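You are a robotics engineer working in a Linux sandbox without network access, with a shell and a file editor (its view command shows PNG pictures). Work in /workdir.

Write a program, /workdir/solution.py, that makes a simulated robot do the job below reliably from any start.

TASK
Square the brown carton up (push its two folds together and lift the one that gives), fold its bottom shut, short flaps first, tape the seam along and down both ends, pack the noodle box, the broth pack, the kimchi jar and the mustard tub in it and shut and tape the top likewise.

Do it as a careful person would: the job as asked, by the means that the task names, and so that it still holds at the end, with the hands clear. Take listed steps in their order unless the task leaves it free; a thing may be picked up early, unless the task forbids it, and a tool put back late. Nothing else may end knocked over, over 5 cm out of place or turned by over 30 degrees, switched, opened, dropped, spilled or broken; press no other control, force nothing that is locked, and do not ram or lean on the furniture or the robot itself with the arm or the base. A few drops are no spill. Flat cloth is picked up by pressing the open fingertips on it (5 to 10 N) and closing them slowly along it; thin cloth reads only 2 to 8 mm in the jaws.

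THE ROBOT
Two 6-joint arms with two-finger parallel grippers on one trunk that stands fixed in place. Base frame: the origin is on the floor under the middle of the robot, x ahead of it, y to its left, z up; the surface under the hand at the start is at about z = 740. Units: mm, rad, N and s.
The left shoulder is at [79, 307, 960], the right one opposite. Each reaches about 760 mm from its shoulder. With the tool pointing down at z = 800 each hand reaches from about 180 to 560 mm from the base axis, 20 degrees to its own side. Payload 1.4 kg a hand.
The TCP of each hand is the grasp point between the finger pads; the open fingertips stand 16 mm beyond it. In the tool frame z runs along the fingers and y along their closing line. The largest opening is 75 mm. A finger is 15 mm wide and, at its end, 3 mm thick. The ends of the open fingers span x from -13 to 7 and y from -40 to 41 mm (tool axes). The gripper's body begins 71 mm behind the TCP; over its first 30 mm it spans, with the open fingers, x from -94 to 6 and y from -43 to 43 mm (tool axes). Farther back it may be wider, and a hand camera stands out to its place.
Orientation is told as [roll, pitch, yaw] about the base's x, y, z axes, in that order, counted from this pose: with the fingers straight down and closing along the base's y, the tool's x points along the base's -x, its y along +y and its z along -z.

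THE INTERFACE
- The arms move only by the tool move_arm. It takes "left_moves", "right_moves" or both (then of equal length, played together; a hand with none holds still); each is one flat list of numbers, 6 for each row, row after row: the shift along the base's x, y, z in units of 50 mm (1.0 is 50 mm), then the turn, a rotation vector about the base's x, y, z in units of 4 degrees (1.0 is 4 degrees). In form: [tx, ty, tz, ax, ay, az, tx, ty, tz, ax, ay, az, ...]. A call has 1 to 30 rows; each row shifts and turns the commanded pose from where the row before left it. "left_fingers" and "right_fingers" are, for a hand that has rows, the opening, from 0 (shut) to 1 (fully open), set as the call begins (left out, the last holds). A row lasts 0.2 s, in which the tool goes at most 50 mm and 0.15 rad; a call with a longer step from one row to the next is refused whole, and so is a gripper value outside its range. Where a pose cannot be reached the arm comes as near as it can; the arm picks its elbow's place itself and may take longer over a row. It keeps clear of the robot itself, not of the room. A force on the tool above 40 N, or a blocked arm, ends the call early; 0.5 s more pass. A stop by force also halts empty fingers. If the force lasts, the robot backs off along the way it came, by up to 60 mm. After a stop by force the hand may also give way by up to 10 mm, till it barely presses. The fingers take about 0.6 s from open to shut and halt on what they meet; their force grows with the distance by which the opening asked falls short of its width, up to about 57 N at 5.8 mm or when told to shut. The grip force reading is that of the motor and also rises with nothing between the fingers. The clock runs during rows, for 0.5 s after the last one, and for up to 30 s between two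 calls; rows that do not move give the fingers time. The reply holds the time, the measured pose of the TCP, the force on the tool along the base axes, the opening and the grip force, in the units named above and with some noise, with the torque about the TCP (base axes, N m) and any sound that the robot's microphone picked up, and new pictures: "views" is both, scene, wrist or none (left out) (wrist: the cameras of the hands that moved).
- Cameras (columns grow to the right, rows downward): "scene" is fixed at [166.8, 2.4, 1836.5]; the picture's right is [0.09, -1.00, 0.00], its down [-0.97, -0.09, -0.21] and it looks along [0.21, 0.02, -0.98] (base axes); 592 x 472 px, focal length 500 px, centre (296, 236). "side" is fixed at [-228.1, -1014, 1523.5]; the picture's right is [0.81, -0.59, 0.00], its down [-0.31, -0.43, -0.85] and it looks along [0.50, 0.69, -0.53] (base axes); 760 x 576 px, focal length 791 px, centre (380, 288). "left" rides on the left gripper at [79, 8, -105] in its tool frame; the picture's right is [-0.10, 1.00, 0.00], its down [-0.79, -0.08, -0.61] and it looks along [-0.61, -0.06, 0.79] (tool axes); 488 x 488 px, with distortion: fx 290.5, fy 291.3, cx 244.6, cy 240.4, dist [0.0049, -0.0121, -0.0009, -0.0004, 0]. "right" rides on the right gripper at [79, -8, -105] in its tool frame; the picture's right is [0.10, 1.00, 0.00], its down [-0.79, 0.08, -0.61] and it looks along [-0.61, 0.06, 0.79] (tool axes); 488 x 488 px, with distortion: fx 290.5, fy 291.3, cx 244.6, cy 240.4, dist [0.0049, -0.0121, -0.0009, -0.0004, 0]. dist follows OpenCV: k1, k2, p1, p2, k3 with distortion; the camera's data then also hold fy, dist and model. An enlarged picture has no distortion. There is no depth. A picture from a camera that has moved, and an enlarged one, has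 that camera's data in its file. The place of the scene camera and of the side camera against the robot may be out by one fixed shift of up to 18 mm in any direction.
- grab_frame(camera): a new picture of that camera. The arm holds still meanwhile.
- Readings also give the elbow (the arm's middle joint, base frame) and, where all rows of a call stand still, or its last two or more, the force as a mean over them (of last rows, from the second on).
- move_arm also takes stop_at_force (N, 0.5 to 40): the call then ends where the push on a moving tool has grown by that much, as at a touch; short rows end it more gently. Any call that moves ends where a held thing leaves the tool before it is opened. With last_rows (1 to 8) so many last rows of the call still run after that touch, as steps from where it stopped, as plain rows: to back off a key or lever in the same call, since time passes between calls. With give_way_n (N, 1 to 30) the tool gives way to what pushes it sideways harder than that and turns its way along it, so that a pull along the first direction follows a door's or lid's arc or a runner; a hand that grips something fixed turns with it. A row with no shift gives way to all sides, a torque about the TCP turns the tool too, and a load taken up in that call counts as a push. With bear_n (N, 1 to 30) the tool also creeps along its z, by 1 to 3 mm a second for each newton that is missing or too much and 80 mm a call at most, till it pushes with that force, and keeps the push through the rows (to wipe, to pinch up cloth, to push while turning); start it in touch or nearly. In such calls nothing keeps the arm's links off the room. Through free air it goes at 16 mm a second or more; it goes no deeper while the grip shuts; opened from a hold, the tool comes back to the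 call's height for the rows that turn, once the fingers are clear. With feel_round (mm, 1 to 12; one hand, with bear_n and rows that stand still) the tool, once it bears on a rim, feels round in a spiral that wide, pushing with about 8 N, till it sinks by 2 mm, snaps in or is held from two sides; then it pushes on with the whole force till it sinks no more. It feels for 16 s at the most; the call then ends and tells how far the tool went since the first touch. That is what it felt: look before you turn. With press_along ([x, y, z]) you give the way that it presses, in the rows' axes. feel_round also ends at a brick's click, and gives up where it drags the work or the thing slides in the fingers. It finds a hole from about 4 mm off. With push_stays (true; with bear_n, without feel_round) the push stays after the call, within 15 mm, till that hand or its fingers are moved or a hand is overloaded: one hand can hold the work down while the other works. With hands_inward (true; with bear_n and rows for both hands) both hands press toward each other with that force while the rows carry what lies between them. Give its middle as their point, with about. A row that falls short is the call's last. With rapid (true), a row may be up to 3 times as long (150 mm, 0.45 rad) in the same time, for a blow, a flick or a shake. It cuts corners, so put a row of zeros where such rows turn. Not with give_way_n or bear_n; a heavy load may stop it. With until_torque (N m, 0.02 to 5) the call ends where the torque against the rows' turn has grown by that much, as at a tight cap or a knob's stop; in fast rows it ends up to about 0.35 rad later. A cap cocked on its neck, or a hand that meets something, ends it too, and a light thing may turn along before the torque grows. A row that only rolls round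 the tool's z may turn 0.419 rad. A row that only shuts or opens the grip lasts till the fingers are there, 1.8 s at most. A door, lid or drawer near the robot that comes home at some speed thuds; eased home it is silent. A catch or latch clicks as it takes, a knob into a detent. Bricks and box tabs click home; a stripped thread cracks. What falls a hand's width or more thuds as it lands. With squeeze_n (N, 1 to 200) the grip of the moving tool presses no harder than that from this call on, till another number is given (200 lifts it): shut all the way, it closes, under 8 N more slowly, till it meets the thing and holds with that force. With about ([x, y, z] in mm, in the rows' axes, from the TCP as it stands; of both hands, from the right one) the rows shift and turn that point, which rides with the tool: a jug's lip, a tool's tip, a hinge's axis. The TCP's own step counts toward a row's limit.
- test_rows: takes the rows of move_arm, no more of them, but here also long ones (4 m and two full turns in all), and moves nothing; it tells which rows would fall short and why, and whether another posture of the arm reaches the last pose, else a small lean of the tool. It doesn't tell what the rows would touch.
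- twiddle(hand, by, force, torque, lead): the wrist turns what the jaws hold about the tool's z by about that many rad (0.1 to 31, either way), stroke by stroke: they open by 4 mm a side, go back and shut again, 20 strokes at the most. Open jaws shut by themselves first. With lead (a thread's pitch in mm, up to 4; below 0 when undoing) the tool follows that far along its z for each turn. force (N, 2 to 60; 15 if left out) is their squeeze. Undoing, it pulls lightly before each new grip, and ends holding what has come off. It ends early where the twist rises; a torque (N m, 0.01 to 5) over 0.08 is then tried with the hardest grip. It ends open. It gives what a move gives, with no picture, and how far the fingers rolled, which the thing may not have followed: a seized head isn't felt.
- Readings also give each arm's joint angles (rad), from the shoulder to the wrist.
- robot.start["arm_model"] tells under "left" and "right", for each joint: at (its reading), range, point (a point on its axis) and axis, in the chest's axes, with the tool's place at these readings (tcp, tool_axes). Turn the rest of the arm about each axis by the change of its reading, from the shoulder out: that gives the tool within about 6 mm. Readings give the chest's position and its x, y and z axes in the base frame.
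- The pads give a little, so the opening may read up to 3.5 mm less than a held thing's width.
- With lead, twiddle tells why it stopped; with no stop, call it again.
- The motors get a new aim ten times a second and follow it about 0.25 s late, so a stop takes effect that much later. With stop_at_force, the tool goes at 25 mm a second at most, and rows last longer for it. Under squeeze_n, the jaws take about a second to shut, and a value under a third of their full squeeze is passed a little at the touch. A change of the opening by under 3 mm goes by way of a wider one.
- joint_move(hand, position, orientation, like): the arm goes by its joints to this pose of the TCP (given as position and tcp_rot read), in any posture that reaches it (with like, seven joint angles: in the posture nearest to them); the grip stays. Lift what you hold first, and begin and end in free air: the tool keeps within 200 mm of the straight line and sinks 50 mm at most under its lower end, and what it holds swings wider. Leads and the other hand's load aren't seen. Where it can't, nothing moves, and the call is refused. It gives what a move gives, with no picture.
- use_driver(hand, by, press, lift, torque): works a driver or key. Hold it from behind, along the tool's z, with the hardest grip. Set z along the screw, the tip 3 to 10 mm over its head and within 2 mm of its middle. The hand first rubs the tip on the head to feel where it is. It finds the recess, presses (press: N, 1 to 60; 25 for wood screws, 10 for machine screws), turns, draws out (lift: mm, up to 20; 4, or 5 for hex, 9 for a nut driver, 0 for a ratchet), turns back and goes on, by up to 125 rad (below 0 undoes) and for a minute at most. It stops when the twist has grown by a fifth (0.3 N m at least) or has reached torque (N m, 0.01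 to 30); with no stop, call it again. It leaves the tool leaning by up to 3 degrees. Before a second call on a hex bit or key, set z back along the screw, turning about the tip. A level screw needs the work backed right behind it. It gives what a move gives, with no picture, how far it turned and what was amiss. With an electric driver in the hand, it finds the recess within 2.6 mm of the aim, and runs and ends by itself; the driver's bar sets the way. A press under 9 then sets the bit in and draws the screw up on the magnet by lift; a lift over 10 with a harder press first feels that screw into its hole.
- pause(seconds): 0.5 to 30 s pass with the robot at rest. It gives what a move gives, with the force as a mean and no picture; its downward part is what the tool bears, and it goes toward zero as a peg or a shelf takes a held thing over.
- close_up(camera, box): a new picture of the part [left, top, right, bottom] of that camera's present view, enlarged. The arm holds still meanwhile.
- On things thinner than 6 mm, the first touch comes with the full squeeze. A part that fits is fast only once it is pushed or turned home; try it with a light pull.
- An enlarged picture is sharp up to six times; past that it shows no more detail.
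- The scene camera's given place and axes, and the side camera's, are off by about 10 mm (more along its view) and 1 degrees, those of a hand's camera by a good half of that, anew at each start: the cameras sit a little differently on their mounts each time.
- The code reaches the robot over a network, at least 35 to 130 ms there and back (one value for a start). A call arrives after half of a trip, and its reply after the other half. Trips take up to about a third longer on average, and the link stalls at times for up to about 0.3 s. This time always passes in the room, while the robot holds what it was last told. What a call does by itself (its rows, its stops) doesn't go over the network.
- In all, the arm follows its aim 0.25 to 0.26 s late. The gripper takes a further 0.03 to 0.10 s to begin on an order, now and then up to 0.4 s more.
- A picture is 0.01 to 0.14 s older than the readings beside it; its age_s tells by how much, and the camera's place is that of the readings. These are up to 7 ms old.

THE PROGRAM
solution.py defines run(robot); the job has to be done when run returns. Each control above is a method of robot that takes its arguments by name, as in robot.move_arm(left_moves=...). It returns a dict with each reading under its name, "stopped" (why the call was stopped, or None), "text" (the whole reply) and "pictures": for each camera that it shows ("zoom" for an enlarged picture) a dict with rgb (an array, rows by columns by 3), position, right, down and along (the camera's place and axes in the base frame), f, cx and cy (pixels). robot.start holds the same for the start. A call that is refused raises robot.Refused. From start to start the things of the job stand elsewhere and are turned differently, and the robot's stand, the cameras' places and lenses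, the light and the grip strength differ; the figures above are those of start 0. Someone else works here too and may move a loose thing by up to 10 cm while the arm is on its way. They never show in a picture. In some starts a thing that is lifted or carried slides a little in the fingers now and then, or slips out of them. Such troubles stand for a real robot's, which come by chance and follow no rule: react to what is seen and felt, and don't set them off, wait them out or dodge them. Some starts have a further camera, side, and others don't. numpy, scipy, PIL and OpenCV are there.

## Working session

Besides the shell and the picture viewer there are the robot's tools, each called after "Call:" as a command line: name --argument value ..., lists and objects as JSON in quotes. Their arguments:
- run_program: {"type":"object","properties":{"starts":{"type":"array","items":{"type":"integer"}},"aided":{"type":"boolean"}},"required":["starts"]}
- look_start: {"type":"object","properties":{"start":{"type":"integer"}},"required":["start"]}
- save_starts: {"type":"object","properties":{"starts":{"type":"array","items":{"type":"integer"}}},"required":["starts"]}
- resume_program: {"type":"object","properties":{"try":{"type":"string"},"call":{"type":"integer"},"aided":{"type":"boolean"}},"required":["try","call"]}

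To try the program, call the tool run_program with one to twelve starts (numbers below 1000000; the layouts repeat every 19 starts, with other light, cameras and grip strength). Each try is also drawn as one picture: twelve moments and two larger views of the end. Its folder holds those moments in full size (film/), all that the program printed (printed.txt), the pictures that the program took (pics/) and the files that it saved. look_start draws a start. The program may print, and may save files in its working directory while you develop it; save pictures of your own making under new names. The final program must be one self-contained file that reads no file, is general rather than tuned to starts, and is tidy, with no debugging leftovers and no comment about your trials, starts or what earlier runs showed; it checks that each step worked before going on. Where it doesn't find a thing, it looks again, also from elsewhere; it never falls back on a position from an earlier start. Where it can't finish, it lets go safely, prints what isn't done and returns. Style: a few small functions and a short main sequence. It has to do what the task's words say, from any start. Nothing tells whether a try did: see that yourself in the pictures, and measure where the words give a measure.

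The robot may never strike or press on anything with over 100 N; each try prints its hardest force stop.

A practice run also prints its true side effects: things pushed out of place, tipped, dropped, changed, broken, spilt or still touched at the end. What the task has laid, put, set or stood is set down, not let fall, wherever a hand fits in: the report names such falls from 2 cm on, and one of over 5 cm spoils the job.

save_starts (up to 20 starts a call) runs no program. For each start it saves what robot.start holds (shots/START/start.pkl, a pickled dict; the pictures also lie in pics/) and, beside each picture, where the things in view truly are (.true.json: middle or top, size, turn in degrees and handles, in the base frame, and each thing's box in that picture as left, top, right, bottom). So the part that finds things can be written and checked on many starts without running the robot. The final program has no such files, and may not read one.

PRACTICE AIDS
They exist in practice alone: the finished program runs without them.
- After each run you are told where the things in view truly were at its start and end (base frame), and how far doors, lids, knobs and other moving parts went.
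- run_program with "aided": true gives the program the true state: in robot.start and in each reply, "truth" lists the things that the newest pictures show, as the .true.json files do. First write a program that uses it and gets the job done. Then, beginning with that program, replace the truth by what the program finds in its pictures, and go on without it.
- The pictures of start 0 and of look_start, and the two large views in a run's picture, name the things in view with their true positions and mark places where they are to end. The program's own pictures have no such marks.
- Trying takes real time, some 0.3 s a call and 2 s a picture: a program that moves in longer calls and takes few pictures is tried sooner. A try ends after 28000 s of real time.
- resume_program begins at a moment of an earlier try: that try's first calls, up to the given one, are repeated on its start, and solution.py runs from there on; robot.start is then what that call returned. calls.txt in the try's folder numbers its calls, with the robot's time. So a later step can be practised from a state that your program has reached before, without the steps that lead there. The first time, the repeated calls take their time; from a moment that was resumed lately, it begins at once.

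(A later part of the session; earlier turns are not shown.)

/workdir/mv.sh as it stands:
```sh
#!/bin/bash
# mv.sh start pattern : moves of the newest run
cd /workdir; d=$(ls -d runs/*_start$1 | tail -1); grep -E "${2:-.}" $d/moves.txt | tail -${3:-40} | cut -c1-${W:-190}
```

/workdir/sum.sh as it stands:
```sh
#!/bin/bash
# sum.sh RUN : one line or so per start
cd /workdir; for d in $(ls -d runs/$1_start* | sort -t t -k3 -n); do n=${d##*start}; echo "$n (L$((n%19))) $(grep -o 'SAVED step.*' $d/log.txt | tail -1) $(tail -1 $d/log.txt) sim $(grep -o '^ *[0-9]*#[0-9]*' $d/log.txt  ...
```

Call:
run_program --starts '[19,20,21,22,24,27,28,30,31,36]' --aided true

```text
start 19: the program ran to its end; ended at 939 s after 432 calls; force stops 0; side effects: noodle box was let fall 3 cm into its place; broth pack was let fall 3 cm into its place; picture: runs/068_start19/film.png
truly, at the start (base frame, mm): brown carton middle [448.0, -195.0, 742.0], turned -107.0 degrees; noodle box middle [392.0, 62.0, 757.0], turned -1.0 degrees; brown carton inside top [400.0, -180.0, 818.0], turned -107.0 degrees; broth pack middle [307.0, -72.0, 772.0], turned 24.0 degrees; kimchi jar middle [460.0, -22.0, 770.0], turned -100.0 degrees; mustard tub middle [569.0, -18.0, 760.0], turned 170.0 degrees; tie ring middle [358.0, 385.0, 746.0], turned -45.0 degrees; brown carton back bottom flap middle [314.0, -310.0, 751.0], turned to 0.0 degrees (shut 90.0, open 0.0); brown carton front bottom flap middle [358.0, -167.0, 742.0], turned to 0.0 degrees (shut 90.0, open 0.0); brown carton left bottom flap middle [372.0, -135.0, 748.0], turned to 0.0 degrees (shut 90.0, open 0.0); brown carton right bottom flap middle [307.0, -345.0, 744.0], turned to -0.0 degrees (shut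 90.0, open 0.0); brown carton back wall middle [403.0, -338.0, 751.0], turned to 178.0 degrees (shut 90.0, open 0.0); brown carton left wall middle [458.0, -162.0, 748.0], turned to 2.0 degrees (shut 90.0, open 0.0); brown carton right wall middle [393.0, -372.0, 744.0], turned to 2.0 degrees (shut 90.0, open 0.0); splash pan middle [375.0, 210.0, 749.0], turned -78.0 degrees; brown carton back top flap middle [493.0, -366.0, 751.0], turned to 0.0 degrees (shut 90.0, open 0.0)
truly, at the end (base frame, mm): brown carton middle [460.0, -105.0, 797.0], turned -45.0 degrees; noodle box middle [417.0, -150.0, 764.0], turned 133.0 degrees; brown carton inside top [406.0, -160.0, 748.0], turned -45.0 degrees; broth pack middle [419.0, -156.0, 813.0], turned -137.0 degrees; kimchi jar middle [382.0, -203.0, 773.0], turned 171.0 degrees; mustard tub middle [370.0, -196.0, 823.0], turned 77.0 degrees; tie ring middle [358.0, 385.0, 746.0], turned -45.0 degrees; brown carton back wall middle [357.0, -219.0, 797.0], turned to 92.5 degrees (shut 90.0, open 0.0); brown carton back top flap middle [384.0, -192.0, 853.0], turned to 90.3 degrees (shut 90.0, open 0.0); red tape gun middle [501.0, -578.0, 769.0], turned 2.0 degrees; brown carton right top flap middle [460.0, -215.0, 845.0], turned to 95.6 degrees (shut 90.0, open 0.0)
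truly, parts that move: brown carton back bottom flap turns from 90 (shut) to 0 (open) degrees: 0 at the start, -30.8 to 90.5 on the way, 90 at the end; brown carton front bottom flap turns from 90 (shut) to 0 (open) degrees: 0 at the start, -1.5 to 90.5 on the way, 90 at the end; brown carton left bottom flap turns from 90 (shut) to 0 (open) degrees: 0 at the start, 0 to 160.2 on the way, 89.7 at the end; brown carton right bottom flap turns from 90 (shut) to 0 (open) degrees: -0 at the start, -0 to 159 on the way, 89.7 at the end; brown carton back wall turns from 90 (shut) to 0 (open) degrees: 178 at the start, 45 to 178 on the way, 92.5 at the end; brown carton left wall turns from 90 (shut) to 0 (open) degrees: 2 at the start, 2 to 135.1 on the way, 87.5 at the end; brown carton right wall turns from 90 (shut) to 0 (open) degrees: 2 at the start, 2 to 135.1 on the way, 87.5 at the end; brown carton back top flap turns from 90 (shut) to 0 (open) degrees: 0 at the start, -0.1 to 90.5 on the way, 90.3 at the end
Trying again: the mustard tub has moved

start 20: the program ran to its end; ended at 359 s after 173 calls; force stops 0; side effects: carton back bottom is still touched; tape gun is still touched; picture: runs/068_start20/film.png
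truly, at the start (base frame, mm): brown carton middle [354.0, -78.0, 742.0], turned -73.0 degrees; noodle box middle [334.0, 205.0, 757.0], turned 17.0 degrees; brown carton inside top [307.0, -93.0, 818.0], turned -73.0 degrees; broth pack middle [284.0, 83.0, 772.0], turned -2.0 degrees; kimchi jar middle [368.0, 98.0, 770.0], turned 83.0 degrees; mustard tub middle [506.0, 127.0, 760.0], turned 123.0 degrees; brown carton front bottom flap middle [265.0, -107.0, 742.0], turned to 0.0 degrees (shut 90.0, open 0.0); brown carton left bottom flap middle [258.0, -72.0, 748.0], turned to 0.0 degrees (shut 90.0, open 0.0); brown carton back bottom flap middle [310.0, -250.0, 751.0], turned to 0.0 degrees (shut 90.0, open 0.0); brown carton left wall middle [344.0, -45.0, 748.0], turned to 2.0 degrees (shut 90.0, open 0.0); brown carton back wall middle [399.0, -221.0, 751.0], turned to 178.0 degrees (shut 90.0, open 0.0); brown carton right bottom flap middle [324.0, -282.0, 744.0], turned to -0.0 degrees (shut 90.0, open 0.0); brown carton right wall middle [410.0, -255.0, 744.0], turned to 2.0 degrees (shut 90.0, open 0.0); splash pan middle [325.0, 360.0, 749.0], turned -78.0 degrees; brown carton left top flap middle [430.0, -18.0, 748.0], turned to 0.0 degrees (shut 90.0, open 0.0); brown carton front top flap middle [444.0, -50.0, 742.0], turned to 0.0 degrees (shut 90.0, open 0.0)
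truly, at the end (base frame, mm): brown carton middle [354.0, -40.0, 871.0], turned -85.0 degrees; noodle box middle [334.0, 205.0, 757.0], turned 17.0 degrees; brown carton inside top [430.0, -33.0, 921.0], turned -85.0 degrees; broth pack middle [260.0, 113.0, 772.0], turned -3.0 degrees; kimchi jar middle [466.0, 254.0, 770.0], turned 84.0 degrees; mustard tub middle [477.0, 167.0, 760.0], turned 123.0 degrees; brown carton back bottom flap middle [471.0, -36.0, 940.0], turned to 70.2 degrees (shut 90.0, open 0.0); brown carton right bottom flap middle [439.0, -110.0, 919.0], turned to 95.8 degrees (shut 90.0, open 0.0); red tape gun middle [433.0, -183.0, 986.0], turned -66.0 degrees; brown carton front bottom flap middle [383.0, -37.0, 952.0], turned to 49.8 degrees (shut 90.0, open 0.0); brown carton back wall middle [507.0, -33.0, 871.0], turned to 92.6 degrees (shut 90.0, open 0.0); brown carton left bottom flap middle [422.0, 37.0, 919.0], turned to 96.3 degrees (shut 90.0, open 0.0); brown carton right wall middle [441.0, -148.0, 871.0], turned to 87.4 degrees (shut 90.0, open 0.0); brown carton left wall middle [421.0, 75.0, 871.0], turned to 87.4 degrees (shut 90.0, open 0.0); brown carton back top flap middle [507.0, -33.0, 778.0], turned to -0.4 degrees (shut 90.0, open 0.0); brown carton right top flap middle [440.0, -148.0, 782.0], turned to 0.0 degrees (shut 90.0, open 0.0)
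truly, parts that move: brown carton front bottom flap turns from 90 (shut) to 0 (open) degrees: 0 at the start, -1.4 to 90.7 on the way, 49.8 at the end; brown carton left bottom flap turns from 90 (shut) to 0 (open) degrees: 0 at the start, 0 to 159.6 on the way, 96.3 at the end; brown carton back bottom flap turns from 90 (shut) to 0 (open) degrees: 0 at the start, -32.5 to 90.2 on the way, 70.2 at the end; brown carton left wall turns from 90 (shut) to 0 (open) degrees: 2 at the start, 2 to 135.1 on the way, 87.4 at the end; brown carton back wall turns from 90 (shut) to 0 (open) degrees: 178 at the start, 45 to 178 on the way, 92.6 at the end; brown carton right bottom flap turns from 90 (shut) to 0 (open) degrees: -0 at the start, -0 to 159.2 on the way, 95.8 at the end; brown carton right wall turns from 90 (shut) to 0 (open) degrees: 2 at the start, 2 to 135.1 on the way, 87.4 at the end; brown carton left top flap turns from 90 (shut) to 0 (open) degrees: 0 at the start, 0 to 0 on the way, 0 at the end

start 21: the program ran to its end; ended at 569 s after 268 calls; force stops 1, the hardest at 45 N; side effects: none; picture: runs/068_start21/film.png
truly, at the start (base frame, mm): brown carton middle [384.0, -237.0, 742.0], turned -85.0 degrees; noodle box middle [444.0, 47.0, 757.0], turned 0.0 degrees; brown carton inside top [335.0, -241.0, 818.0], turned -85.0 degrees; broth pack middle [268.0, -35.0, 772.0], turned -41.0 degrees; kimchi jar middle [452.0, -50.0, 770.0], turned -175.0 degrees; mustard tub middle [586.0, 57.0, 760.0], turned -150.0 degrees; tie ring middle [308.0, 385.0, 746.0], turned -45.0 degrees; brown carton back bottom flap middle [303.0, -394.0, 751.0], turned to 0.0 degrees (shut 90.0, open 0.0); brown carton back wall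 middle [397.0, -386.0, 751.0], turned to 178.0 degrees (shut 90.0, open 0.0); brown carton right bottom flap middle [310.0, -429.0, 744.0], turned to -0.0 degrees (shut 90.0, open 0.0); brown carton front bottom flap middle [291.0, -244.0, 742.0], turned to 0.0 degrees (shut 90.0, open 0.0); brown carton left bottom flap middle [292.0, -209.0, 748.0], turned to 0.0 degrees (shut 90.0, open 0.0); brown carton right wall middle [400.0, -421.0, 744.0], turned to 2.0 degrees (shut 90.0, open 0.0); brown carton left wall middle [381.0, -202.0, 748.0], turned to 2.0 degrees (shut 90.0, open 0.0); splash pan middle [325.0, 210.0, 749.0], turned -78.0 degrees; brown carton back top flap middle [490.0, -378.0, 751.0], turned to 0.0 degrees (shut 90.0, open 0.0)
truly, at the end (base frame, mm): brown carton middle [445.0, -169.0, 895.0], turned -99.0 degrees; noodle box middle [415.0, -160.0, 914.0], turned 84.0 degrees; brown carton inside top [494.0, -177.0, 819.0], turned -99.0 degrees; broth pack middle [446.0, 140.0, 772.0], turned -38.0 degrees; kimchi jar middle [489.0, 207.0, 770.0], turned -175.0 degrees; mustard tub middle [586.0, 57.0, 760.0], turned -150.0 degrees; cup washer leaflet middle [695.0, 315.0, 873.0], turned -90.0 degrees; cup washer foot middle [485.0, 335.0, 759.0], turned -90.0 degrees; brown carton left wall middle [462.0, -62.0, 818.0], turned to 87.5 degrees (shut 90.0, open 0.0); splash pan middle [325.0, 210.0, 749.0], turned -78.0 degrees; brown carton left bottom flap middle [506.0, -107.0, 820.0], turned to 91.0 degrees (shut 90.0, open 0.0); brown carton left top flap middle [373.0, -48.0, 818.0], turned to 0.1 degrees (shut 90.0, open 0.0); tie ring middle [308.0, 385.0, 746.0], turned -45.0 degrees; brown carton right top flap middle [339.0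, -269.0, 819.0], turned to -0.0 degrees (shut 90.0, open 0.0); brown carton front bottom flap middle [500.0, -177.0, 857.0], turned to 90.3 degrees (shut 90.0, open 0.0); brown carton back bottom flap middle [499.0, -184.0, 780.0], turned to 90.2 degrees (shut 90.0, open 0.0)
truly, parts that move: brown carton back bottom flap turns from 90 (shut) to 0 (open) degrees: 0 at the start, -30.5 to 90.4 on the way, 90.2 at the end; brown carton back wall turns from 90 (shut) to 0 (open) degrees: 178 at the start, 45 to 178 on the way, 92.5 at the end; brown carton right bottom flap turns from 90 (shut) to 0 (open) degrees: -0 at the start, -0 to 153.6 on the way, 90.8 at the end; brown carton front bottom flap turns from 90 (shut) to 0 (open) degrees: 0 at the start, 0 to 90.4 on the way, 90.3 at the end; brown carton left bottom flap turns from 90 (shut) to 0 (open) degrees: 0 at the start, 0 to 154 on the way, 91 at the end; brown carton right wall turns from 90 (shut) to 0 (open) degrees: 2 at the start, 2 to 135 on the way, 87.5 at the end; brown carton left wall turns from 90 (shut) to 0 (open) degrees: 2 at the start, 2 to 135 on the way, 87.5 at the end; brown carton back top flap turns from 90 (shut) to 0 (open) degrees: 0 at the start, -0.9 to 3.1 on the way, 1.3 at the end
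Trying again: stopped in row 5 (right hand): the force on the tool passed its limit at 45 N (the readings are from after the stop); the commanded pose is now the measured one
Trying again: the fingers missed the noodle box

start 22: the program ran to its end; ended at 335 s after 156 calls; force stops 0; side effects: none; picture: runs/068_start22/film.png
truly, at the start (base frame, mm): brown carton middle [322.0, -197.0, 742.0], turned -68.0 degrees; noodle box middle [338.0, -7.0, 757.0], turned 1.0 degrees; brown carton inside top [276.0, -215.0, 818.0], turned -68.0 degrees; broth pack middle [545.0, 107.0, 772.0], turned -138.0 degrees; kimchi jar middle [426.0, 92.0, 770.0], turned 67.0 degrees; mustard tub middle [522.0, 223.0, 760.0], turned -3.0 degrees; tie ring middle [308.0, 435.0, 746.0], turned -45.0 degrees; brown carton left wall middle [309.0, -164.0, 748.0], turned to 2.0 degrees (shut 90.0, open 0.0); brown carton front bottom flap middle [235.0, -232.0, 742.0], turned to 0.0 degrees (shut 90.0, open 0.0); brown carton left bottom flap middle [226.0, -198.0, 748.0], turned to 0.0 degrees (shut 90.0, open 0.0); brown carton back wall middle [379.0, -336.0, 751.0], turned to 178.0 degrees (shut 90.0, open 0.0); splash pan middle [325.0, 260.0, 749.0], turned -78.0 degrees; brown carton back bottom flap middle [292.0, -371.0, 751.0], turned to 0.0 degrees (shut 90.0, open 0.0); brown carton left top flap middle [392.0, -130.0, 748.0], turned to 0.0 degrees (shut 90.0, open 0.0); brown carton front top flap middle [409.0, -162.0, 742.0], turned to 0.0 degrees (shut 90.0, open 0.0); cup washer foot middle [485.0, 385.0, 759.0], turned -90.0 degrees
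truly, at the end (base frame, mm): brown carton middle [324.0, -150.0, 871.0], turned -89.0 degrees; noodle box middle [296.0, 121.0, 757.0], turned 1.0 degrees; brown carton inside top [401.0, -149.0, 921.0], turned -89.0 degrees; broth pack middle [545.0, 107.0, 772.0], turned -138.0 degrees; kimchi jar middle [426.0, 92.0, 770.0], turned 67.0 degrees; mustard tub middle [522.0, 223.0, 760.0], turned -3.0 degrees; tie ring middle [308.0, 435.0, 746.0], turned -45.0 degrees; red tape gun middle [381.0, -533.0, 769.0], turned 4.0 degrees; brown carton right bottom flap middle [402.0, -272.0, 961.0], turned to -0.0 degrees (shut 90.0, open 0.0); brown carton right wall middle [402.0, -272.0, 871.0], turned to 81.5 degrees (shut 90.0, open 0.0); brown carton front bottom flap middle [324.0, -150.0, 965.0], turned to 0.1 degrees (shut 90.0, open 0.0); brown carton right top flap middle [402.0, -272.0, 782.0], turned to -0.0 degrees (shut 90.0, open 0.0); splash pan middle [325.0, 260.0, 749.0], turned -78.0 degrees; cup washer foot middle [485.0, 385.0, 759.0], turned -90.0 degrees
truly, parts that move: brown carton left wall turns from 90 (shut) to 0 (open) degrees: 2 at the start, 2 to 135 on the way, 81.5 at the end; brown carton front bottom flap turns from 90 (shut) to 0 (open) degrees: 0 at the start, 0 to 0.1 on the way, 0.1 at the end; brown carton left bottom flap turns from 90 (shut) to 0 (open) degrees: 0 at the start, 0 to 0 on the way, 0 at the end; brown carton back wall turns from 90 (shut) to 0 (open) degrees: 178 at the start, 45 to 178 on the way, 98.5 at the end; brown carton back bottom flap turns from 90 (shut) to 0 (open) degrees: 0 at the start, -31.7 to 7.4 on the way, -0.9 at the end; brown carton left top flap turns from 90 (shut) to 0 (open) degrees: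 0 at the start, 0 to 0.4 on the way, 0.2 at the end; brown carton front top flap turns from 90 (shut) to 0 (open) degrees: 0 at the start, 0 to 1.3 on the way, 1.2 at the end; brown carton right bottom flap turns from 90 (shut) to 0 (open) degrees: -0 at the start, -0 to -0 on the way, -0 at the end
Trying again: the flat carton would not slide into place
Trying again: the fingers did not meet the table

start 24: the program ran to its end; ended at 1016 s after 482 calls; force stops 0; side effects: noodle box was let fall 3 cm into its place; broth pack was let fall 3 cm into its place; picture: runs/068_start24/film.png
truly, at the start (base frame, mm): brown carton middle [441.0, -66.0, 742.0], turned -87.0 degrees; noodle box middle [378.0, 216.0, 757.0], turned -6.0 degrees; brown carton inside top [391.0, -69.0, 818.0], turned -87.0 degrees; broth pack middle [317.0, 135.0, 772.0], turned -85.0 degrees; kimchi jar middle [607.0, 116.0, 770.0], turned 74.0 degrees; mustard tub middle [513.0, 119.0, 760.0], turned 41.0 degrees; tie ring middle [358.0, 535.0, 746.0], turned -45.0 degrees; brown carton left bottom flap middle [349.0, -35.0, 748.0], turned to 0.0 degrees (shut 90.0, open 0.0); brown carton front bottom flap middle [347.0, -70.0, 742.0], turned to 0.0 degrees (shut 90.0, open 0.0); splash pan middle [375.0, 360.0, 749.0], turned -78.0 degrees; brown carton back bottom flap middle [354.0, -220.0, 751.0], turned to 0.0 degrees (shut 90.0, open 0.0); brown carton left wall middle [439.0, -31.0, 748.0], turned to 2.0 degrees (shut 90.0, open 0.0); brown carton right bottom flap middle [359.0, -255.0, 744.0], turned to -0.0 degrees (shut 90.0, open 0.0); brown carton back wall middle [448.0, -216.0, 751.0], turned to 178.0 degrees (shut 90.0, open 0.0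); brown carton right wall middle [449.0, -251.0, 744.0], turned to 2.0 degrees (shut 90.0, open 0.0); cup washer foot middle [535.0, 485.0, 759.0], turned -90.0 degrees
truly, at the end (base frame, mm): brown carton middle [446.0, -95.0, 797.0], turned -38.0 degrees; noodle box middle [407.0, -140.0, 764.0], turned -36.0 degrees; brown carton inside top [398.0, -156.0, 748.0], turned -38.0 degrees; broth pack middle [408.0, -139.0, 813.0], turned -127.0 degrees; kimchi jar middle [374.0, -198.0, 773.0], turned -31.0 degrees; mustard tub middle [373.0, -201.0, 823.0], turned -66.0 degrees; tie ring middle [358.0, 535.0, 746.0], turned -45.0 degrees; kimchi pot middle [165.0, -795.0, 763.0], turned -90.0 degrees; pickled radish pot middle [255.0, -795.0, 763.0], turned -90.0 degrees; splash pan middle [375.0, 360.0, 749.0], turned -78.0 degrees; red tape gun middle [448.0, -445.0, 769.0], turned 4.0 degrees; bean sprout pot middle [345.0, -795.0, 763.0], turned -90.0 degrees; brown carton back wall middle [356.0, -220.0, 797.0], turned to 92.5 degrees (shut 90.0, open 0.0); brown carton back top flap middle [380.0, -190.0, 853.0], turned to 90.1 degrees (shut 90.0, open 0.0); black bean pot middle [165.0, -885.0, 763.0], turned -90.0 degrees; seaweed pot middle [255.0, -885.0, 763.0], turned -90.0 degrees
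truly, parts that move: brown carton left bottom flap turns from 90 (shut) to 0 (open) degrees: 0 at the start, 0 to 152.3 on the way, 89.7 at the end; brown carton front bottom flap turns from 90 (shut) to 0 (open) degrees: 0 at the start, 0 to 90.3 on the way, 90 at the end; brown carton back bottom flap turns from 90 (shut) to 0 (open) degrees: 0 at the start, -35.6 to 90.4 on the way, 90 at the end; brown carton left wall turns from 90 (shut) to 0 (open) degrees: 2 at the start, 2 to 135 on the way, 87.5 at the end; brown carton right bottom flap turns from 90 (shut) to 0 (open) degrees: -0 at the start, -0 to 155.7 on the way, 89.7 at the end; brown carton back wall turns from 90 (shut) to 0 (open) degrees: 178 at the start, 45 to 178 on the way, 92.5 at the end; brown carton right wall turns from 90 (shut) to 0 (open) degrees: 2 at the start, 2 to 135 on the way, 87.5 at the end; brown carton back top flap turns from 90 (shut) to 0 (open) degrees: 0 at the start, -0.9 to 90.3 on the way, 90.1 at the end
Trying again: the flat carton would not slide into place
Trying again: the flat carton would not slide into place

start 27: the program ran to its end; ended at 243 s after 120 calls; force stops 0; side effects: none; picture: runs/068_start27/film.png
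truly, at the start (base frame, mm): brown carton middle [305.0, -16.0, 742.0], turned -78.0 degrees; noodle box middle [541.0, 229.0, 757.0], turned -3.0 degrees; brown carton inside top [256.0, -26.0, 818.0], turned -78.0 degrees; broth pack middle [497.0, 374.0, 772.0], turned 139.0 degrees; kimchi jar middle [381.0, 232.0, 770.0], turned -80.0 degrees; mustard tub middle [250.0, 254.0, 760.0], turned 129.0 degrees; brown carton left wall middle [297.0, 19.0, 748.0], turned to 2.0 degrees (shut 90.0, open 0.0); brown carton left bottom flap middle [209.0, 0.0, 748.0], turned to 0.0 degrees (shut 90.0, open 0.0); brown carton front bottom flap middle [213.0, -36.0, 742.0], turned to 0.0 degrees (shut 90.0, open 0.0); brown carton left top flap middle [385.0, 38.0, 748.0], turned to 0.0 degrees (shut 90.0, open 0.0); brown carton front top flap middle [396.0, 4.0, 742.0], turned to 0.0 degrees (shut 90.0, open 0.0); brown carton back wall middle [336.0, -162.0, 751.0], turned to 178.0 degrees (shut 90.0, open 0.0); brown carton back bottom flap middle [245.0, -182.0, 751.0], turned to 0.0 degrees (shut 90.0, open 0.0); splash pan middle [325.0, 410.0, 749.0], turned -78.0 degrees; brown carton right wall middle [344.0, -197.0, 744.0], turned to 2.0 degrees (shut 90.0, open 0.0); brown carton back top flap middle [428.0, -143.0, 751.0], turned to 0.0 degrees (shut 90.0, open 0.0)
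truly, at the end (base frame, mm): brown carton middle [311.0, -14.0, 742.0], turned -80.0 degrees; noodle box middle [541.0, 229.0, 757.0], turned -3.0 degrees; brown carton inside top [262.0, -22.0, 818.0], turned -80.0 degrees; broth pack middle [497.0, 374.0, 772.0], turned 139.0 degrees; kimchi jar middle [381.0, 232.0, 770.0], turned -80.0 degrees; mustard tub middle [250.0, 254.0, 760.0], turned 129.0 degrees; brown carton left top flap middle [393.0, 37.0, 748.0], turned to 0.3 degrees (shut 90.0, open 0.0); brown carton right top flap middle [431.0, -180.0, 744.0], turned to -0.0 degrees (shut 90.0, open 0.0); brown carton back top flap middle [429.0, -145.0, 751.0], turned to 0.0 degrees (shut 90.0, open 0.0); brown carton right wall middle [342.0, -196.0, 744.0], turned to 2.0 degrees (shut 90.0, open 0.0); brown carton front top flap middle [403.0, 3.0, 742.0], turned to 0.0 degrees (shut 90.0, open 0.0); brown carton back wall middle [336.0, -161.0, 751.0], turned to 178.0 degrees (shut 90.0, open 0.0); brown carton left wall middle [304.0, 21.0, 748.0], turned to 2.0 degrees (shut 90.0, open 0.0); brown carton right bottom flap middle [254.0, -211.0, 744.0], turned to -0.0 degrees (shut 90.0, open 0.0); red tape gun middle [410.0, -370.0, 769.0], turned 8.0 degrees; brown carton back bottom flap middle [244.0, -177.0, 751.0], turned to 0.0 degrees (shut 90.0, open 0.0)
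truly, parts that move: brown carton left wall turns from 90 (shut) to 0 (open) degrees: 2 at the start, 2 to 2 on the way, 2 at the end; brown carton left bottom flap turns from 90 (shut) to 0 (open) degrees: 0 at the start, 0 to 0 on the way, 0 at the end; brown carton front bottom flap turns from 90 (shut) to 0 (open) degrees: 0 at the start, 0 to 0 on the way, 0 at the end; brown carton left top flap turns from 90 (shut) to 0 (open) degrees: 0 at the start, 0 to 0.4 on the way, 0.3 at the end; brown carton front top flap turns from 90 (shut) to 0 (open) degrees: 0 at the start, 0 to 0 on the way, 0 at the end; brown carton back wall turns from 90 (shut) to 0 (open) degrees: 178 at the start, 178 to 178 on the way, 178 at the end; brown carton back bottom flap turns from 90 (shut) to 0 (open) degrees: 0 at the start, 0 to 0 on the way, 0 at the end; brown carton right wall turns from 90 (shut) to 0 (open) degrees: 2 at the start, 2 to 2 on the way, 2 at the end
Trying again: the flat carton would not slide into place
Trying again: the flat carton would not slide into place

start 28: the program ran to its end; ended at 567 s after 276 calls; force stops 1, the hardest at 50 N; side effects: none; picture: runs/068_start28/film.png
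truly, at the start (base frame, mm): brown carton middle [452.0, -174.0, 742.0], turned -90.0 degrees; noodle box middle [439.0, 121.0, 757.0], turned 1.0 degrees; brown carton inside top [402.0, -175.0, 818.0], turned -90.0 degrees; broth pack middle [373.0, 21.0, 772.0], turned -75.0 degrees; kimchi jar middle [485.0, -4.0, 770.0], turned -62.0 degrees; mustard tub middle [613.0, 77.0, 760.0], turned 56.0 degrees; splash pan middle [375.0, 260.0, 749.0], turned -78.0 degrees; brown carton left bottom flap middle [362.0, -140.0, 748.0], turned to 0.0 degrees (shut 90.0, open 0.0); brown carton front bottom flap middle [358.0, -175.0, 742.0], turned to 0.0 degrees (shut 90.0, open 0.0); brown carton back bottom flap middle [359.0, -325.0, 751.0], turned to 0.0 degrees (shut 90.0, open 0.0); brown carton left wall middle [452.0, -139.0, 748.0], turned to 2.0 degrees (shut 90.0, open 0.0); brown carton right bottom flap middle [363.0, -360.0, 744.0], turned to -0.0 degrees (shut 90.0, open 0.0); brown carton back wall middle [453.0, -324.0, 751.0], turned to 178.0 degrees (shut 90.0, open 0.0); brown carton right wall middle [453.0, -360.0, 744.0], turned to 2.0 degrees (shut 90.0, open 0.0); brown carton left top flap middle [542.0, -139.0, 748.0], turned to 0.0 degrees (shut 90.0, open 0.0); brown carton front top flap middle [546.0, -174.0, 742.0], turned to 0.0 degrees (shut 90.0, open 0.0)
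truly, at the end (base frame, mm): brown carton middle [419.0, -181.0, 871.0], turned -71.0 degrees; noodle box middle [511.0, -150.0, 945.0], turned 111.0 degrees; brown carton inside top [492.0, -156.0, 921.0], turned -71.0 degrees; broth pack middle [307.0, 143.0, 772.0], turned -76.0 degrees; kimchi jar middle [501.0, 203.0, 770.0], turned -60.0 degrees; mustard tub middle [613.0, 77.0, 760.0], turned 56.0 degrees; splash pan middle [375.0, 260.0, 749.0], turned -78.0 degrees; brown carton left wall middle [456.0, -53.0, 871.0], turned to 87.5 degrees (shut 90.0, open 0.0); brown carton left bottom flap middle [467.0, -89.0, 920.0], turned to 95.0 degrees (shut 90.0, open 0.0); brown carton left top flap middle [455.0, -53.0, 781.0], turned to -0.0 degrees (shut 90.0, open 0.0); cup washer foot middle [535.0, 385.0, 759.0], turned -90.0 degrees; brown carton front bottom flap middle [455.0, -168.0, 927.0], turned to 90.4 degrees (shut 90.0, open 0.0); brown carton back bottom flap middle [530.0, -149.0, 927.0], turned to 90.3 degrees (shut 90.0, open 0.0); tie ring middle [358.0, 435.0, 746.0], turned -45.0 degrees; brown carton back wall middle [566.0, -136.0, 871.0], turned to 92.5 degrees (shut 90.0, open 0.0); red tape gun middle [447.0, -507.0, 769.0], turned 45.0 degrees
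truly, parts that move: brown carton left bottom flap turns from 90 (shut) to 0 (open) degrees: 0 at the start, 0 to 158.2 on the way, 95 at the end; brown carton front bottom flap turns from 90 (shut) to 0 (open) degrees: 0 at the start, -1.4 to 90.5 on the way, 90.4 at the end; brown carton back bottom flap turns from 90 (shut) to 0 (open) degrees: 0 at the start, -28.6 to 90.4 on the way, 90.3 at the end; brown carton left wall turns from 90 (shut) to 0 (open) degrees: 2 at the start, 2 to 135 on the way, 87.5 at the end; brown carton right bottom flap turns from 90 (shut) to 0 (open) degrees: -0 at the start, -0 to 155 on the way, 93 at the end; brown carton back wall turns from 90 (shut) to 0 (open) degrees: 178 at the start, 45 to 178 on the way, 92.5 at the end; brown carton right wall turns from 90 (shut) to 0 (open) degrees: 2 at the start, 2 to 135 on the way, 87.5 at the end; brown carton left top flap turns from 90 (shut) to 0 (open) degrees: 0 at the start, 0 to 0 on the way, -0 at the end
Trying again: stopped in row 4 (right hand): the force on the tool passed its limit at 50 N (the readings are from after the stop); the commanded pose is now the measured one
Trying again: the noodle box is not where it was

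start 30: the program ran to its end; ended at 290 s after 136 calls; force stops 2, the hardest at 40 N; side effects: carton back is still touched; picture: runs/068_start30/film.png
truly, at the start (base frame, mm): brown carton middle [315.0, -206.0, 742.0], turned -92.0 degrees; noodle box middle [350.0, 59.0, 757.0], turned -86.0 degrees; brown carton inside top [265.0, -204.0, 818.0], turned -92.0 degrees; broth pack middle [442.0, -8.0, 772.0], turned 45.0 degrees; kimchi jar middle [220.0, -1.0, 770.0], turned -58.0 degrees; mustard tub middle [429.0, 169.0, 760.0], turned -130.0 degrees; brown carton left wall middle [316.0, -171.0, 748.0], turned to 2.0 degrees (shut 90.0, open 0.0); brown carton back wall middle [309.0, -356.0, 751.0], turned to 178.0 degrees (shut 90.0, open 0.0); brown carton front bottom flap middle [221.0, -203.0, 742.0], turned to 0.0 degrees (shut 90.0, open 0.0); brown carton left bottom flap middle [226.0, -168.0, 748.0], turned to 0.0 degrees (shut 90.0, open 0.0); brown carton front top flap middle [409.0, -210.0, 742.0], turned to 0.0 degrees (shut 90.0, open 0.0); brown carton left top flap middle [406.0, -175.0, 748.0], turned to 0.0 degrees (shut 90.0, open 0.0); brown carton back bottom flap middle [215.0, -352.0, 751.0], turned to 0.0 degrees (shut 90.0, open 0.0); brown carton back top flap middle [403.0, -360.0, 751.0], turned to 0.0 degrees (shut 90.0, open 0.0); brown carton right wall middle [308.0, -391.0, 744.0], turned to 2.0 degrees (shut 90.0, open 0.0); splash pan middle [275.0, 260.0, 749.0], turned -78.0 degrees
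truly, at the end (base frame, mm): noodle box middle [297.0, 117.0, 757.0], turned 4.0 degrees; brown carton inside top [328.0, -149.0, 818.0], turned -96.0 degrees; broth pack middle [477.0, 234.0, 772.0], turned 58.0 degrees; kimchi jar middle [488.0, 127.0, 770.0], turned -64.0 degrees; mustard tub middle [429.0, 169.0, 760.0], turned -130.0 degrees; brown carton left bottom flap middle [296.0, -75.0, 807.0], turned to 1.4 degrees (shut 90.0, open 0.0); brown carton left wall middle [385.0, -84.0, 808.0], turned to 57.2 degrees (shut 90.0, open 0.0); brown carton front top flap middle [471.0, -164.0, 742.0], turned to 0.1 degrees (shut 90.0, open 0.0); brown carton back top flap middle [462.0, -245.0, 871.0], turned to 0.4 degrees (shut 90.0, open 0.0); carton leaflet middle [654.0, -177.0, 873.0], turned -90.0 degrees; brown carton front bottom flap middle [284.0, -144.0, 742.0], turned to 0.0 degrees (shut 90.0, open 0.0); brown carton left top flap middle [475.0, -93.0, 808.0], turned to 0.0 degrees (shut 90.0, open 0.0); brown carton right top flap middle [451.0, -315.0, 806.0], turned to -0.0 degrees (shut 90.0, open 0.0); brown carton back wall middle [369.0, -235.0, 872.0], turned to 122.8 degrees (shut 90.0, open 0.0); brown carton back bottom flap middle [276.0, -225.0, 872.0], turned to 0.0 degrees (shut 90.0, open 0.0); brown carton right wall middle [361.0, -305.0, 806.0], turned to 57.2 degrees (shut 90.0, open 0.0)
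truly, parts that move: brown carton left wall turns from 90 (shut) to 0 (open) degrees: 2 at the start, 2 to 135.1 on the way, 57.2 at the end; brown carton back wall turns from 90 (shut) to 0 (open) degrees: 178 at the start, 45 to 178 on the way, 122.8 at the end; brown carton front bottom flap turns from 90 (shut) to 0 (open) degrees: 0 at the start, 0 to 0.2 on the way, 0 at the end; brown carton left bottom flap turns from 90 (shut) to 0 (open) degrees: 0 at the start, 0 to 1.4 on the way, 1.4 at the end; brown carton front top flap turns from 90 (shut) to 0 (open) degrees: 0 at the start, 0 to 0.1 on the way, 0.1 at the end; brown carton left top flap turns from 90 (shut) to 0 (open) degrees: 0 at the start, 0 to 0 on the way, 0 at the end; brown carton back bottom flap turns from 90 (shut) to 0 (open) degrees: 0 at the start, 0 to 0 on the way, 0 at the end; brown carton back top flap turns from 90 (shut) to 0 (open) degrees: 0 at the start, 0 to 0.4 on the way, 0.4 at the end
Trying again: the carton is not in the shape it should have
Trying again: stopped in row 3 (right hand): the force on the tool passed its limit at 40 N (the readings are from after the stop); the commanded pose is now the measured one

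start 31: the program ran to its end; ended at 996 s after 463 calls; force stops 1, the hardest at 40 N; side effects: carton front top is still touched; tape gun is still touched; noodle box was let fall 4 cm into its place; picture: runs/068_start31/film.png
truly, at the start (base frame, mm): noodle box middle [423.0, 11.0, 757.0], turned -6.0 degrees; brown carton inside top [474.0, -176.0, 818.0], turned -90.0 degrees; broth pack middle [664.0, 64.0, 772.0], turned -131.0 degrees; kimchi jar middle [407.0, 102.0, 770.0], turned -3.0 degrees; mustard tub middle [571.0, 70.0, 760.0], turned -36.0 degrees; tie ring middle [408.0, 435.0, 746.0], turned -45.0 degrees; brown carton front bottom flap middle [429.0, -177.0, 742.0], turned to 0.0 degrees (shut 90.0, open 0.0); brown carton left bottom flap middle [433.0, -141.0, 748.0], turned to 0.0 degrees (shut 90.0, open 0.0); brown carton back bottom flap middle [430.0, -327.0, 751.0], turned to 0.0 degrees (shut 90.0, open 0.0); brown carton right bottom flap middle [434.0, -362.0, 744.0], turned to -0.0 degrees (shut 90.0, open 0.0); brown carton left wall middle [523.0, -141.0, 748.0], turned to 2.0 degrees (shut 90.0, open 0.0); splash pan middle [425.0, 260.0, 749.0], turned -78.0 degrees; brown carton back wall middle [524.0, -326.0, 751.0], turned to 178.0 degrees (shut 90.0, open 0.0); brown carton right wall middle [524.0, -361.0, 744.0], turned to 2.0 degrees (shut 90.0, open 0.0); brown carton left top flap middle [613.0, -140.0, 748.0], turned to 0.0 degrees (shut 90.0, open 0.0); brown carton front top flap middle [617.0, -175.0, 742.0], turned to 0.0 degrees (shut 90.0, open 0.0)
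truly, at the end (base frame, mm): brown carton middle [489.0, -83.0, 797.0], turned -48.0 degrees; noodle box middle [447.0, -123.0, 764.0], turned 133.0 degrees; brown carton inside top [432.0, -134.0, 748.0], turned -48.0 degrees; broth pack middle [445.0, -120.0, 813.0], turned -137.0 degrees; kimchi jar middle [403.0, -171.0, 774.0], turned 103.0 degrees; mustard tub middle [407.0, -165.0, 823.0], turned -151.0 degrees; brown carton front top flap middle [461.0, -108.0, 853.0], turned to 90.5 degrees (shut 90.0, open 0.0); red tape gun middle [499.0, -274.0, 924.0], turned -72.0 degrees; brown carton right top flap middle [483.0, -192.0, 845.0], turned to 96.7 degrees (shut 90.0, open 0.0); brown carton back top flap middle [408.0, -165.0, 853.0], turned to 90.5 degrees (shut 90.0, open 0.0); brown carton left top flap middle [386.0, -81.0, 845.0], turned to 96.8 degrees (shut 90.0, open 0.0); brown carton right wall middle [509.0, -220.0, 797.0], turned to 87.5 degrees (shut 90.0, open 0.0); brown carton front bottom flap middle [460.0, -108.0, 742.0], turned to 90.1 degrees (shut 90.0, open 0.0); brown carton right bottom flap middle [482.0, -192.0, 745.0], turned to 89.8 degrees (shut 90.0, open 0.0); brown carton back wall middle [379.0, -191.0, 797.0], turned to 92.5 degrees (shut 90.0, open 0.0); brown carton back bottom flap middle [408.0, -165.0, 742.0], turned to 90.1 degrees (shut 90.0, open 0.0)
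truly, parts that move: brown carton front bottom flap turns from 90 (shut) to 0 (open) degrees: 0 at the start, -1.3 to 90.6 on the way, 90.1 at the end; brown carton left bottom flap turns from 90 (shut) to 0 (open) degrees: 0 at the start, 0 to 161.9 on the way, 89.7 at the end; brown carton back bottom flap turns from 90 (shut) to 0 (open) degrees: 0 at the start, -31.1 to 90.5 on the way, 90.1 at the end; brown carton right bottom flap turns from 90 (shut) to 0 (open) degrees: -0 at the start, -0 to 158.6 on the way, 89.8 at the end; brown carton left wall turns from 90 (shut) to 0 (open) degrees: 2 at the start, 2 to 135.1 on the way, 87.5 at the end; brown carton back wall turns from 90 (shut) to 0 (open) degrees: 178 at the start, 45 to 178 on the way, 92.5 at the end; brown carton right wall turns from 90 (shut) to 0 (open) degrees: 2 at the start, 2 to 135.1 on the way, 87.5 at the end; brown carton left top flap turns from 90 (shut) to 0 (open) degrees: 0 at the start, 0 to 160.3 on the way, 96.8 at the end
Trying again: the carton did not turn
Trying again: stopped in row 3 (left hand): the force on the tool passed its limit at 40 N (the readings are from after the stop); the commanded pose is now the measured one
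Trying again: the fingers missed the broth pack
Trying again: the broth pack has moved

start 36: the program ran to its end; ended at 336 s after 144 calls; force stops 0; side effects: none; picture: runs/068_start36/film.png
truly, at the start (base frame, mm): brown carton middle [261.0, -154.0, 742.0], turned -74.0 degrees; noodle box middle [337.0, 89.0, 757.0], turned 82.0 degrees; brown carton inside top [213.0, -168.0, 818.0], turned -74.0 degrees; broth pack middle [252.0, 158.0, 772.0], turned -115.0 degrees; kimchi jar middle [449.0, 85.0, 770.0], turned -114.0 degrees; mustard tub middle [420.0, 224.0, 760.0], turned 29.0 degrees; tie ring middle [258.0, 485.0, 746.0], turned -45.0 degrees; brown carton back wall middle [302.0, -298.0, 751.0], turned to 178.0 degrees (shut 90.0, open 0.0); brown carton back top flap middle [392.0, -272.0, 751.0], turned to 0.0 degrees (shut 90.0, open 0.0); brown carton front top flap middle [351.0, -128.0, 742.0], turned to 0.0 degrees (shut 90.0, open 0.0); brown carton left wall middle [251.0, -120.0, 748.0], turned to 2.0 degrees (shut 90.0, open 0.0); splash pan middle [275.0, 310.0, 749.0], turned -78.0 degrees; brown carton left top flap middle [337.0, -96.0, 748.0], turned to 0.0 degrees (shut 90.0, open 0.0); brown carton back bottom flap middle [212.0, -324.0, 751.0], turned to 0.0 degrees (shut 90.0, open 0.0); cup washer foot middle [435.0, 435.0, 759.0], turned -90.0 degrees; brown carton front bottom flap middle [171.0, -180.0, 742.0], turned to 0.0 degrees (shut 90.0, open 0.0)
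truly, at the end (base frame, mm): brown carton middle [261.0, -154.0, 742.0], turned -74.0 degrees; noodle box middle [499.0, 265.0, 757.0], turned 95.0 degrees; brown carton inside top [214.0, -167.0, 818.0], turned -74.0 degrees; broth pack middle [252.0, 158.0, 772.0], turned -115.0 degrees; kimchi jar middle [430.0, 155.0, 770.0], turned -113.0 degrees; mustard tub middle [420.0, 224.0, 760.0], turned 29.0 degrees; brown carton back top flap middle [393.0, -272.0, 751.0], turned to 0.3 degrees (shut 90.0, open 0.0); carton leaflet middle [635.0, -113.0, 873.0], turned -89.0 degrees; brown carton back wall middle [303.0, -298.0, 751.0], turned to 178.0 degrees (shut 90.0, open 0.0); brown carton left top flap middle [338.0, -95.0, 748.0], turned to 0.4 degrees (shut 90.0, open 0.0); red tape gun middle [366.0, -462.0, 769.0], turned -1.0 degrees; brown carton front top flap middle [351.0, -128.0, 742.0], turned to -0.0 degrees (shut 90.0, open 0.0); brown carton back bottom flap middle [213.0, -324.0, 751.0], turned to 0.0 degrees (shut 90.0, open 0.0); brown carton left wall middle [252.0, -120.0, 748.0], turned to 2.0 degrees (shut 90.0, open 0.0); brown carton front bottom flap middle [171.0, -180.0, 742.0], turned to 0.0 degrees (shut 90.0, open 0.0); brown carton left bottom flap middle [165.0, -145.0, 748.0], turned to 0.0 degrees (shut 90.0, open 0.0)
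truly, parts that move: brown carton back wall turns from 90 (shut) to 0 (open) degrees: 178 at the start, 178 to 178 on the way, 178 at the end; brown carton back top flap turns from 90 (shut) to 0 (open) degrees: 0 at the start, 0 to 0.3 on the way, 0.3 at the end; brown carton front top flap turns from 90 (shut) to 0 (open) degrees: 0 at the start, 0 to 0 on the way, -0 at the end; brown carton left wall turns from 90 (shut) to 0 (open) degrees: 2 at the start, 2 to 2 on the way, 2 at the end; brown carton left top flap turns from 90 (shut) to 0 (open) degrees: 0 at the start, 0 to 0.4 on the way, 0.4 at the end; brown carton back bottom flap turns from 90 (shut) to 0 (open) degrees: 0 at the start, 0 to 0 on the way, 0 at the end; brown carton front bottom flap turns from 90 (shut) to 0 (open) degrees: 0 at the start, 0 to 0 on the way, 0 at the end; brown carton left bottom flap turns from 90 (shut) to 0 (open) degrees: 0 at the start, 0 to 0 on the way, 0 at the end
Trying again: the flat carton would not slide into place
Trying again: the flat carton would not slide into place
```

```bash
cd /workdir; ./sum.sh 068; W=200 ./mv.sh 36 "drag|lower|grip|both" 24
```

```text
19 (L0) SAVED step 15 real time 1534 sim 939#432
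     664#292 pick_up r mustard tub (0.00,[ 0  0 21],R) 965.50 FAILED Failed the mustard tub has moved
20 (L1) SAVED step 4 real time 553 sim 359#172
     359#172 along_top -57 55 FAILED Failed the tape gun ran off the carton
21 (L2) SAVED step 7 real time 901 sim 569#267
     511#240 pack noodle box FAILED Failed stopped in row 5 (right hand): the force on the tool passed its limit at 45 N (the readings are from after the stop); the commanded pose is now the me
     542#256 pick_up l noodle box (0.00,[ 0  0 15],R) 875 FAILED Failed the fingers missed the noodle box
     569#267 pick_up l noodle box (5.00,[ 0  0 15],R) 875 FAILED Failed the noodle box has moved
22 (L3) SAVED step 1 real time 439 sim 334#155
     125#57 square_up F(294,-561,740|9) FAILED Failed the flat carton would not slide into place
     180#83 square_up F(294,-561,740|9) FAILED Failed the fingers did not meet the table
     334#155 find_carton F(400,-170,740|90) FAILED Failed the carton is not in the shape it should have
24 (L5) SAVED step 15 real time 1499 sim 1016#482
     142#66 square_up F(345,-469,740|4) FAILED Failed the flat carton would not slide into place
27 (L8) SAVED step 0 real time 303 sim 243#119
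      91#43 square_up F(324,-397,740|11) FAILED Failed the flat carton would not slide into place
28 (L9) SAVED step 7 real time 836 sim 566#275
     527#252 pack noodle box FAILED Failed stopped in row 4 (right hand): the force on the tool passed its limit at 50 N (the readings are from after the stop); the commanded pose is now the me
     548#263 pick_up r noodle box (0.00,[ 0  0 15],R) 965.50 FAILED Failed the noodle box is not where it was
     566#275 plan_move noodle box FAILED Failed the noodle box cannot be gripped where it stands
30 (L11) SAVED step 0 real time 422 sim 290#135
     221#97 find_carton F(364,-170,740|84) FAILED Failed the carton is not in the shape it should have
     270#123 drag F(421,-180,740|172) F(384,-180,740|90) FAILED Failed stopped in row 3 (right hand): the force on the tool passed its limit at 40 N (the readings are from after the stop); the command
31 (L12) SAVED step 13 real time 1509 sim 996#462
     440#209 swivel 187.00 92 4 FAILED Failed the carton did not turn
     490#235 plan_move noodle box FAILED Failed there is no room for the noodle box
     528#251 pick_up l noodle box (3.00,[0 0 9],R) 875 FAILED Failed stopped in row 3 (left hand): the force on the tool passed its limit at 40 N (the readings are from after the stop); the commanded 
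     619#289 pick_up l broth pack (9.00,[ 0  0 37],R) 875 FAILED Failed the fingers missed the broth pack
     673#313 pick_up r broth pack (0.00,[ 0  0 45],R) 965.50 FAILED Failed the broth pack has moved
     996#462 bear r [279   1 815] R [ 1 -1  0] [172  35  66] 4 FAILED Failed the right hand did not meet the carton
36 (L17) SAVED step 0 real time 410 sim 336#143
     158#67 square_up F(282,-483,740|-4) FAILED Failed the flat carton would not slide into place
235#100 grip l tip[339 -70 756] F[-0 -0  1] w0  
239#102 grip r tip[ 340 -329  758] F[-0 -0  0] w0  
246#104 drag l tip[487 -29 753] F[-0  0  0] w0 | r tip[ 418 -283  757] F[-2  0  0] w0  
247#105 drag l tip[489 -34 888] F[-3  2 -0] w0 | r tip[ 413 -283  891] F[ 0  0 -1] w0  
249#106 grip l tip[489 -33 890] F[-0 -0  0] w30  
252#109 grip r tip[ 413 -283  892] F[-0  1 -1] w30  
266#116 drag l tip[337 -69 879] F[-2  1 -0] w0 | r tip[ 338 -331  881] F[-0  0 -0] w0  BOX[ 260 -155  742  107] lW=2
267#117 drag l tip[339 -70 771] F[-0 -0  1] w0 | r tip[ 341 -330  769] F[-0 -0  1] w0  
270#118 grip l tip[339 -69 754] F[ 0 -0  0] w0  
274#120 grip r tip[ 340 -330  757] F[-0 -0  1] w0  
280#122 drag l tip[485 -29 750] F[ 1 -2 -1] w0 | r tip[ 418 -282  757] F[-0 -0 -0] w0  
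282#123 drag l tip[490 -30 887] F[ 2 -2  0] w0 | r tip[ 415 -281  888] F[-1  0 -1] w0  
293#126 drag l tip[341 -69 885] F[-0  2 -1] w0 | r tip[ 338 -330  879] F[-1  0  0] w0  BOX[ 260 -155  742  107] lW=2
294#127 drag l tip[342 -68 771] F[-2  1 -1] w0 | r tip[ 342 -332  770] F[-0  1  2] w0  
297#128 grip l tip[341 -67 754] F[ 0 -0  1] w0  
301#130 grip r tip[ 341 -332  758] F[-1 -1  1] w0  
308#132 drag l tip[483 -28 750] F[-2  3  0] w0 | r tip[ 418 -282  758] F[-1  1  0] w0  
309#133 drag l tip[487 -33 884] F[-3  2 -0] w0 | r tip[ 415 -283  891] F[ 1 -0 -0] w0  
320#136 drag l tip[338 -68 882] F[-2  2 -0] w0 | r tip[ 340 -331  881] F[-0  0 -0] w0  BOX[ 260 -155  742  107] lW=2
322#137 drag l tip[339 -69 769] F[-0  1  2] w0 | r tip[ 344 -331  769] F[-1 -0  1] w0  
325#138 grip l tip[339 -69 751] F[-0  0 -0] w0  
329#140 grip r tip[ 344 -331  758] F[-0  0  1] w0  
335#142 drag l tip[485 -29 751] F[-1 -0  0] w0 | r tip[ 418 -284  755] F[-0 -0 -1] w0  BOX[ 261 -154  742  106] lW=2
336#143 drag l tip[488 -30 884] F[-3  2  0] w0 | r tip[ 415 -283  885] F[-0 -0 -0] w0  
```

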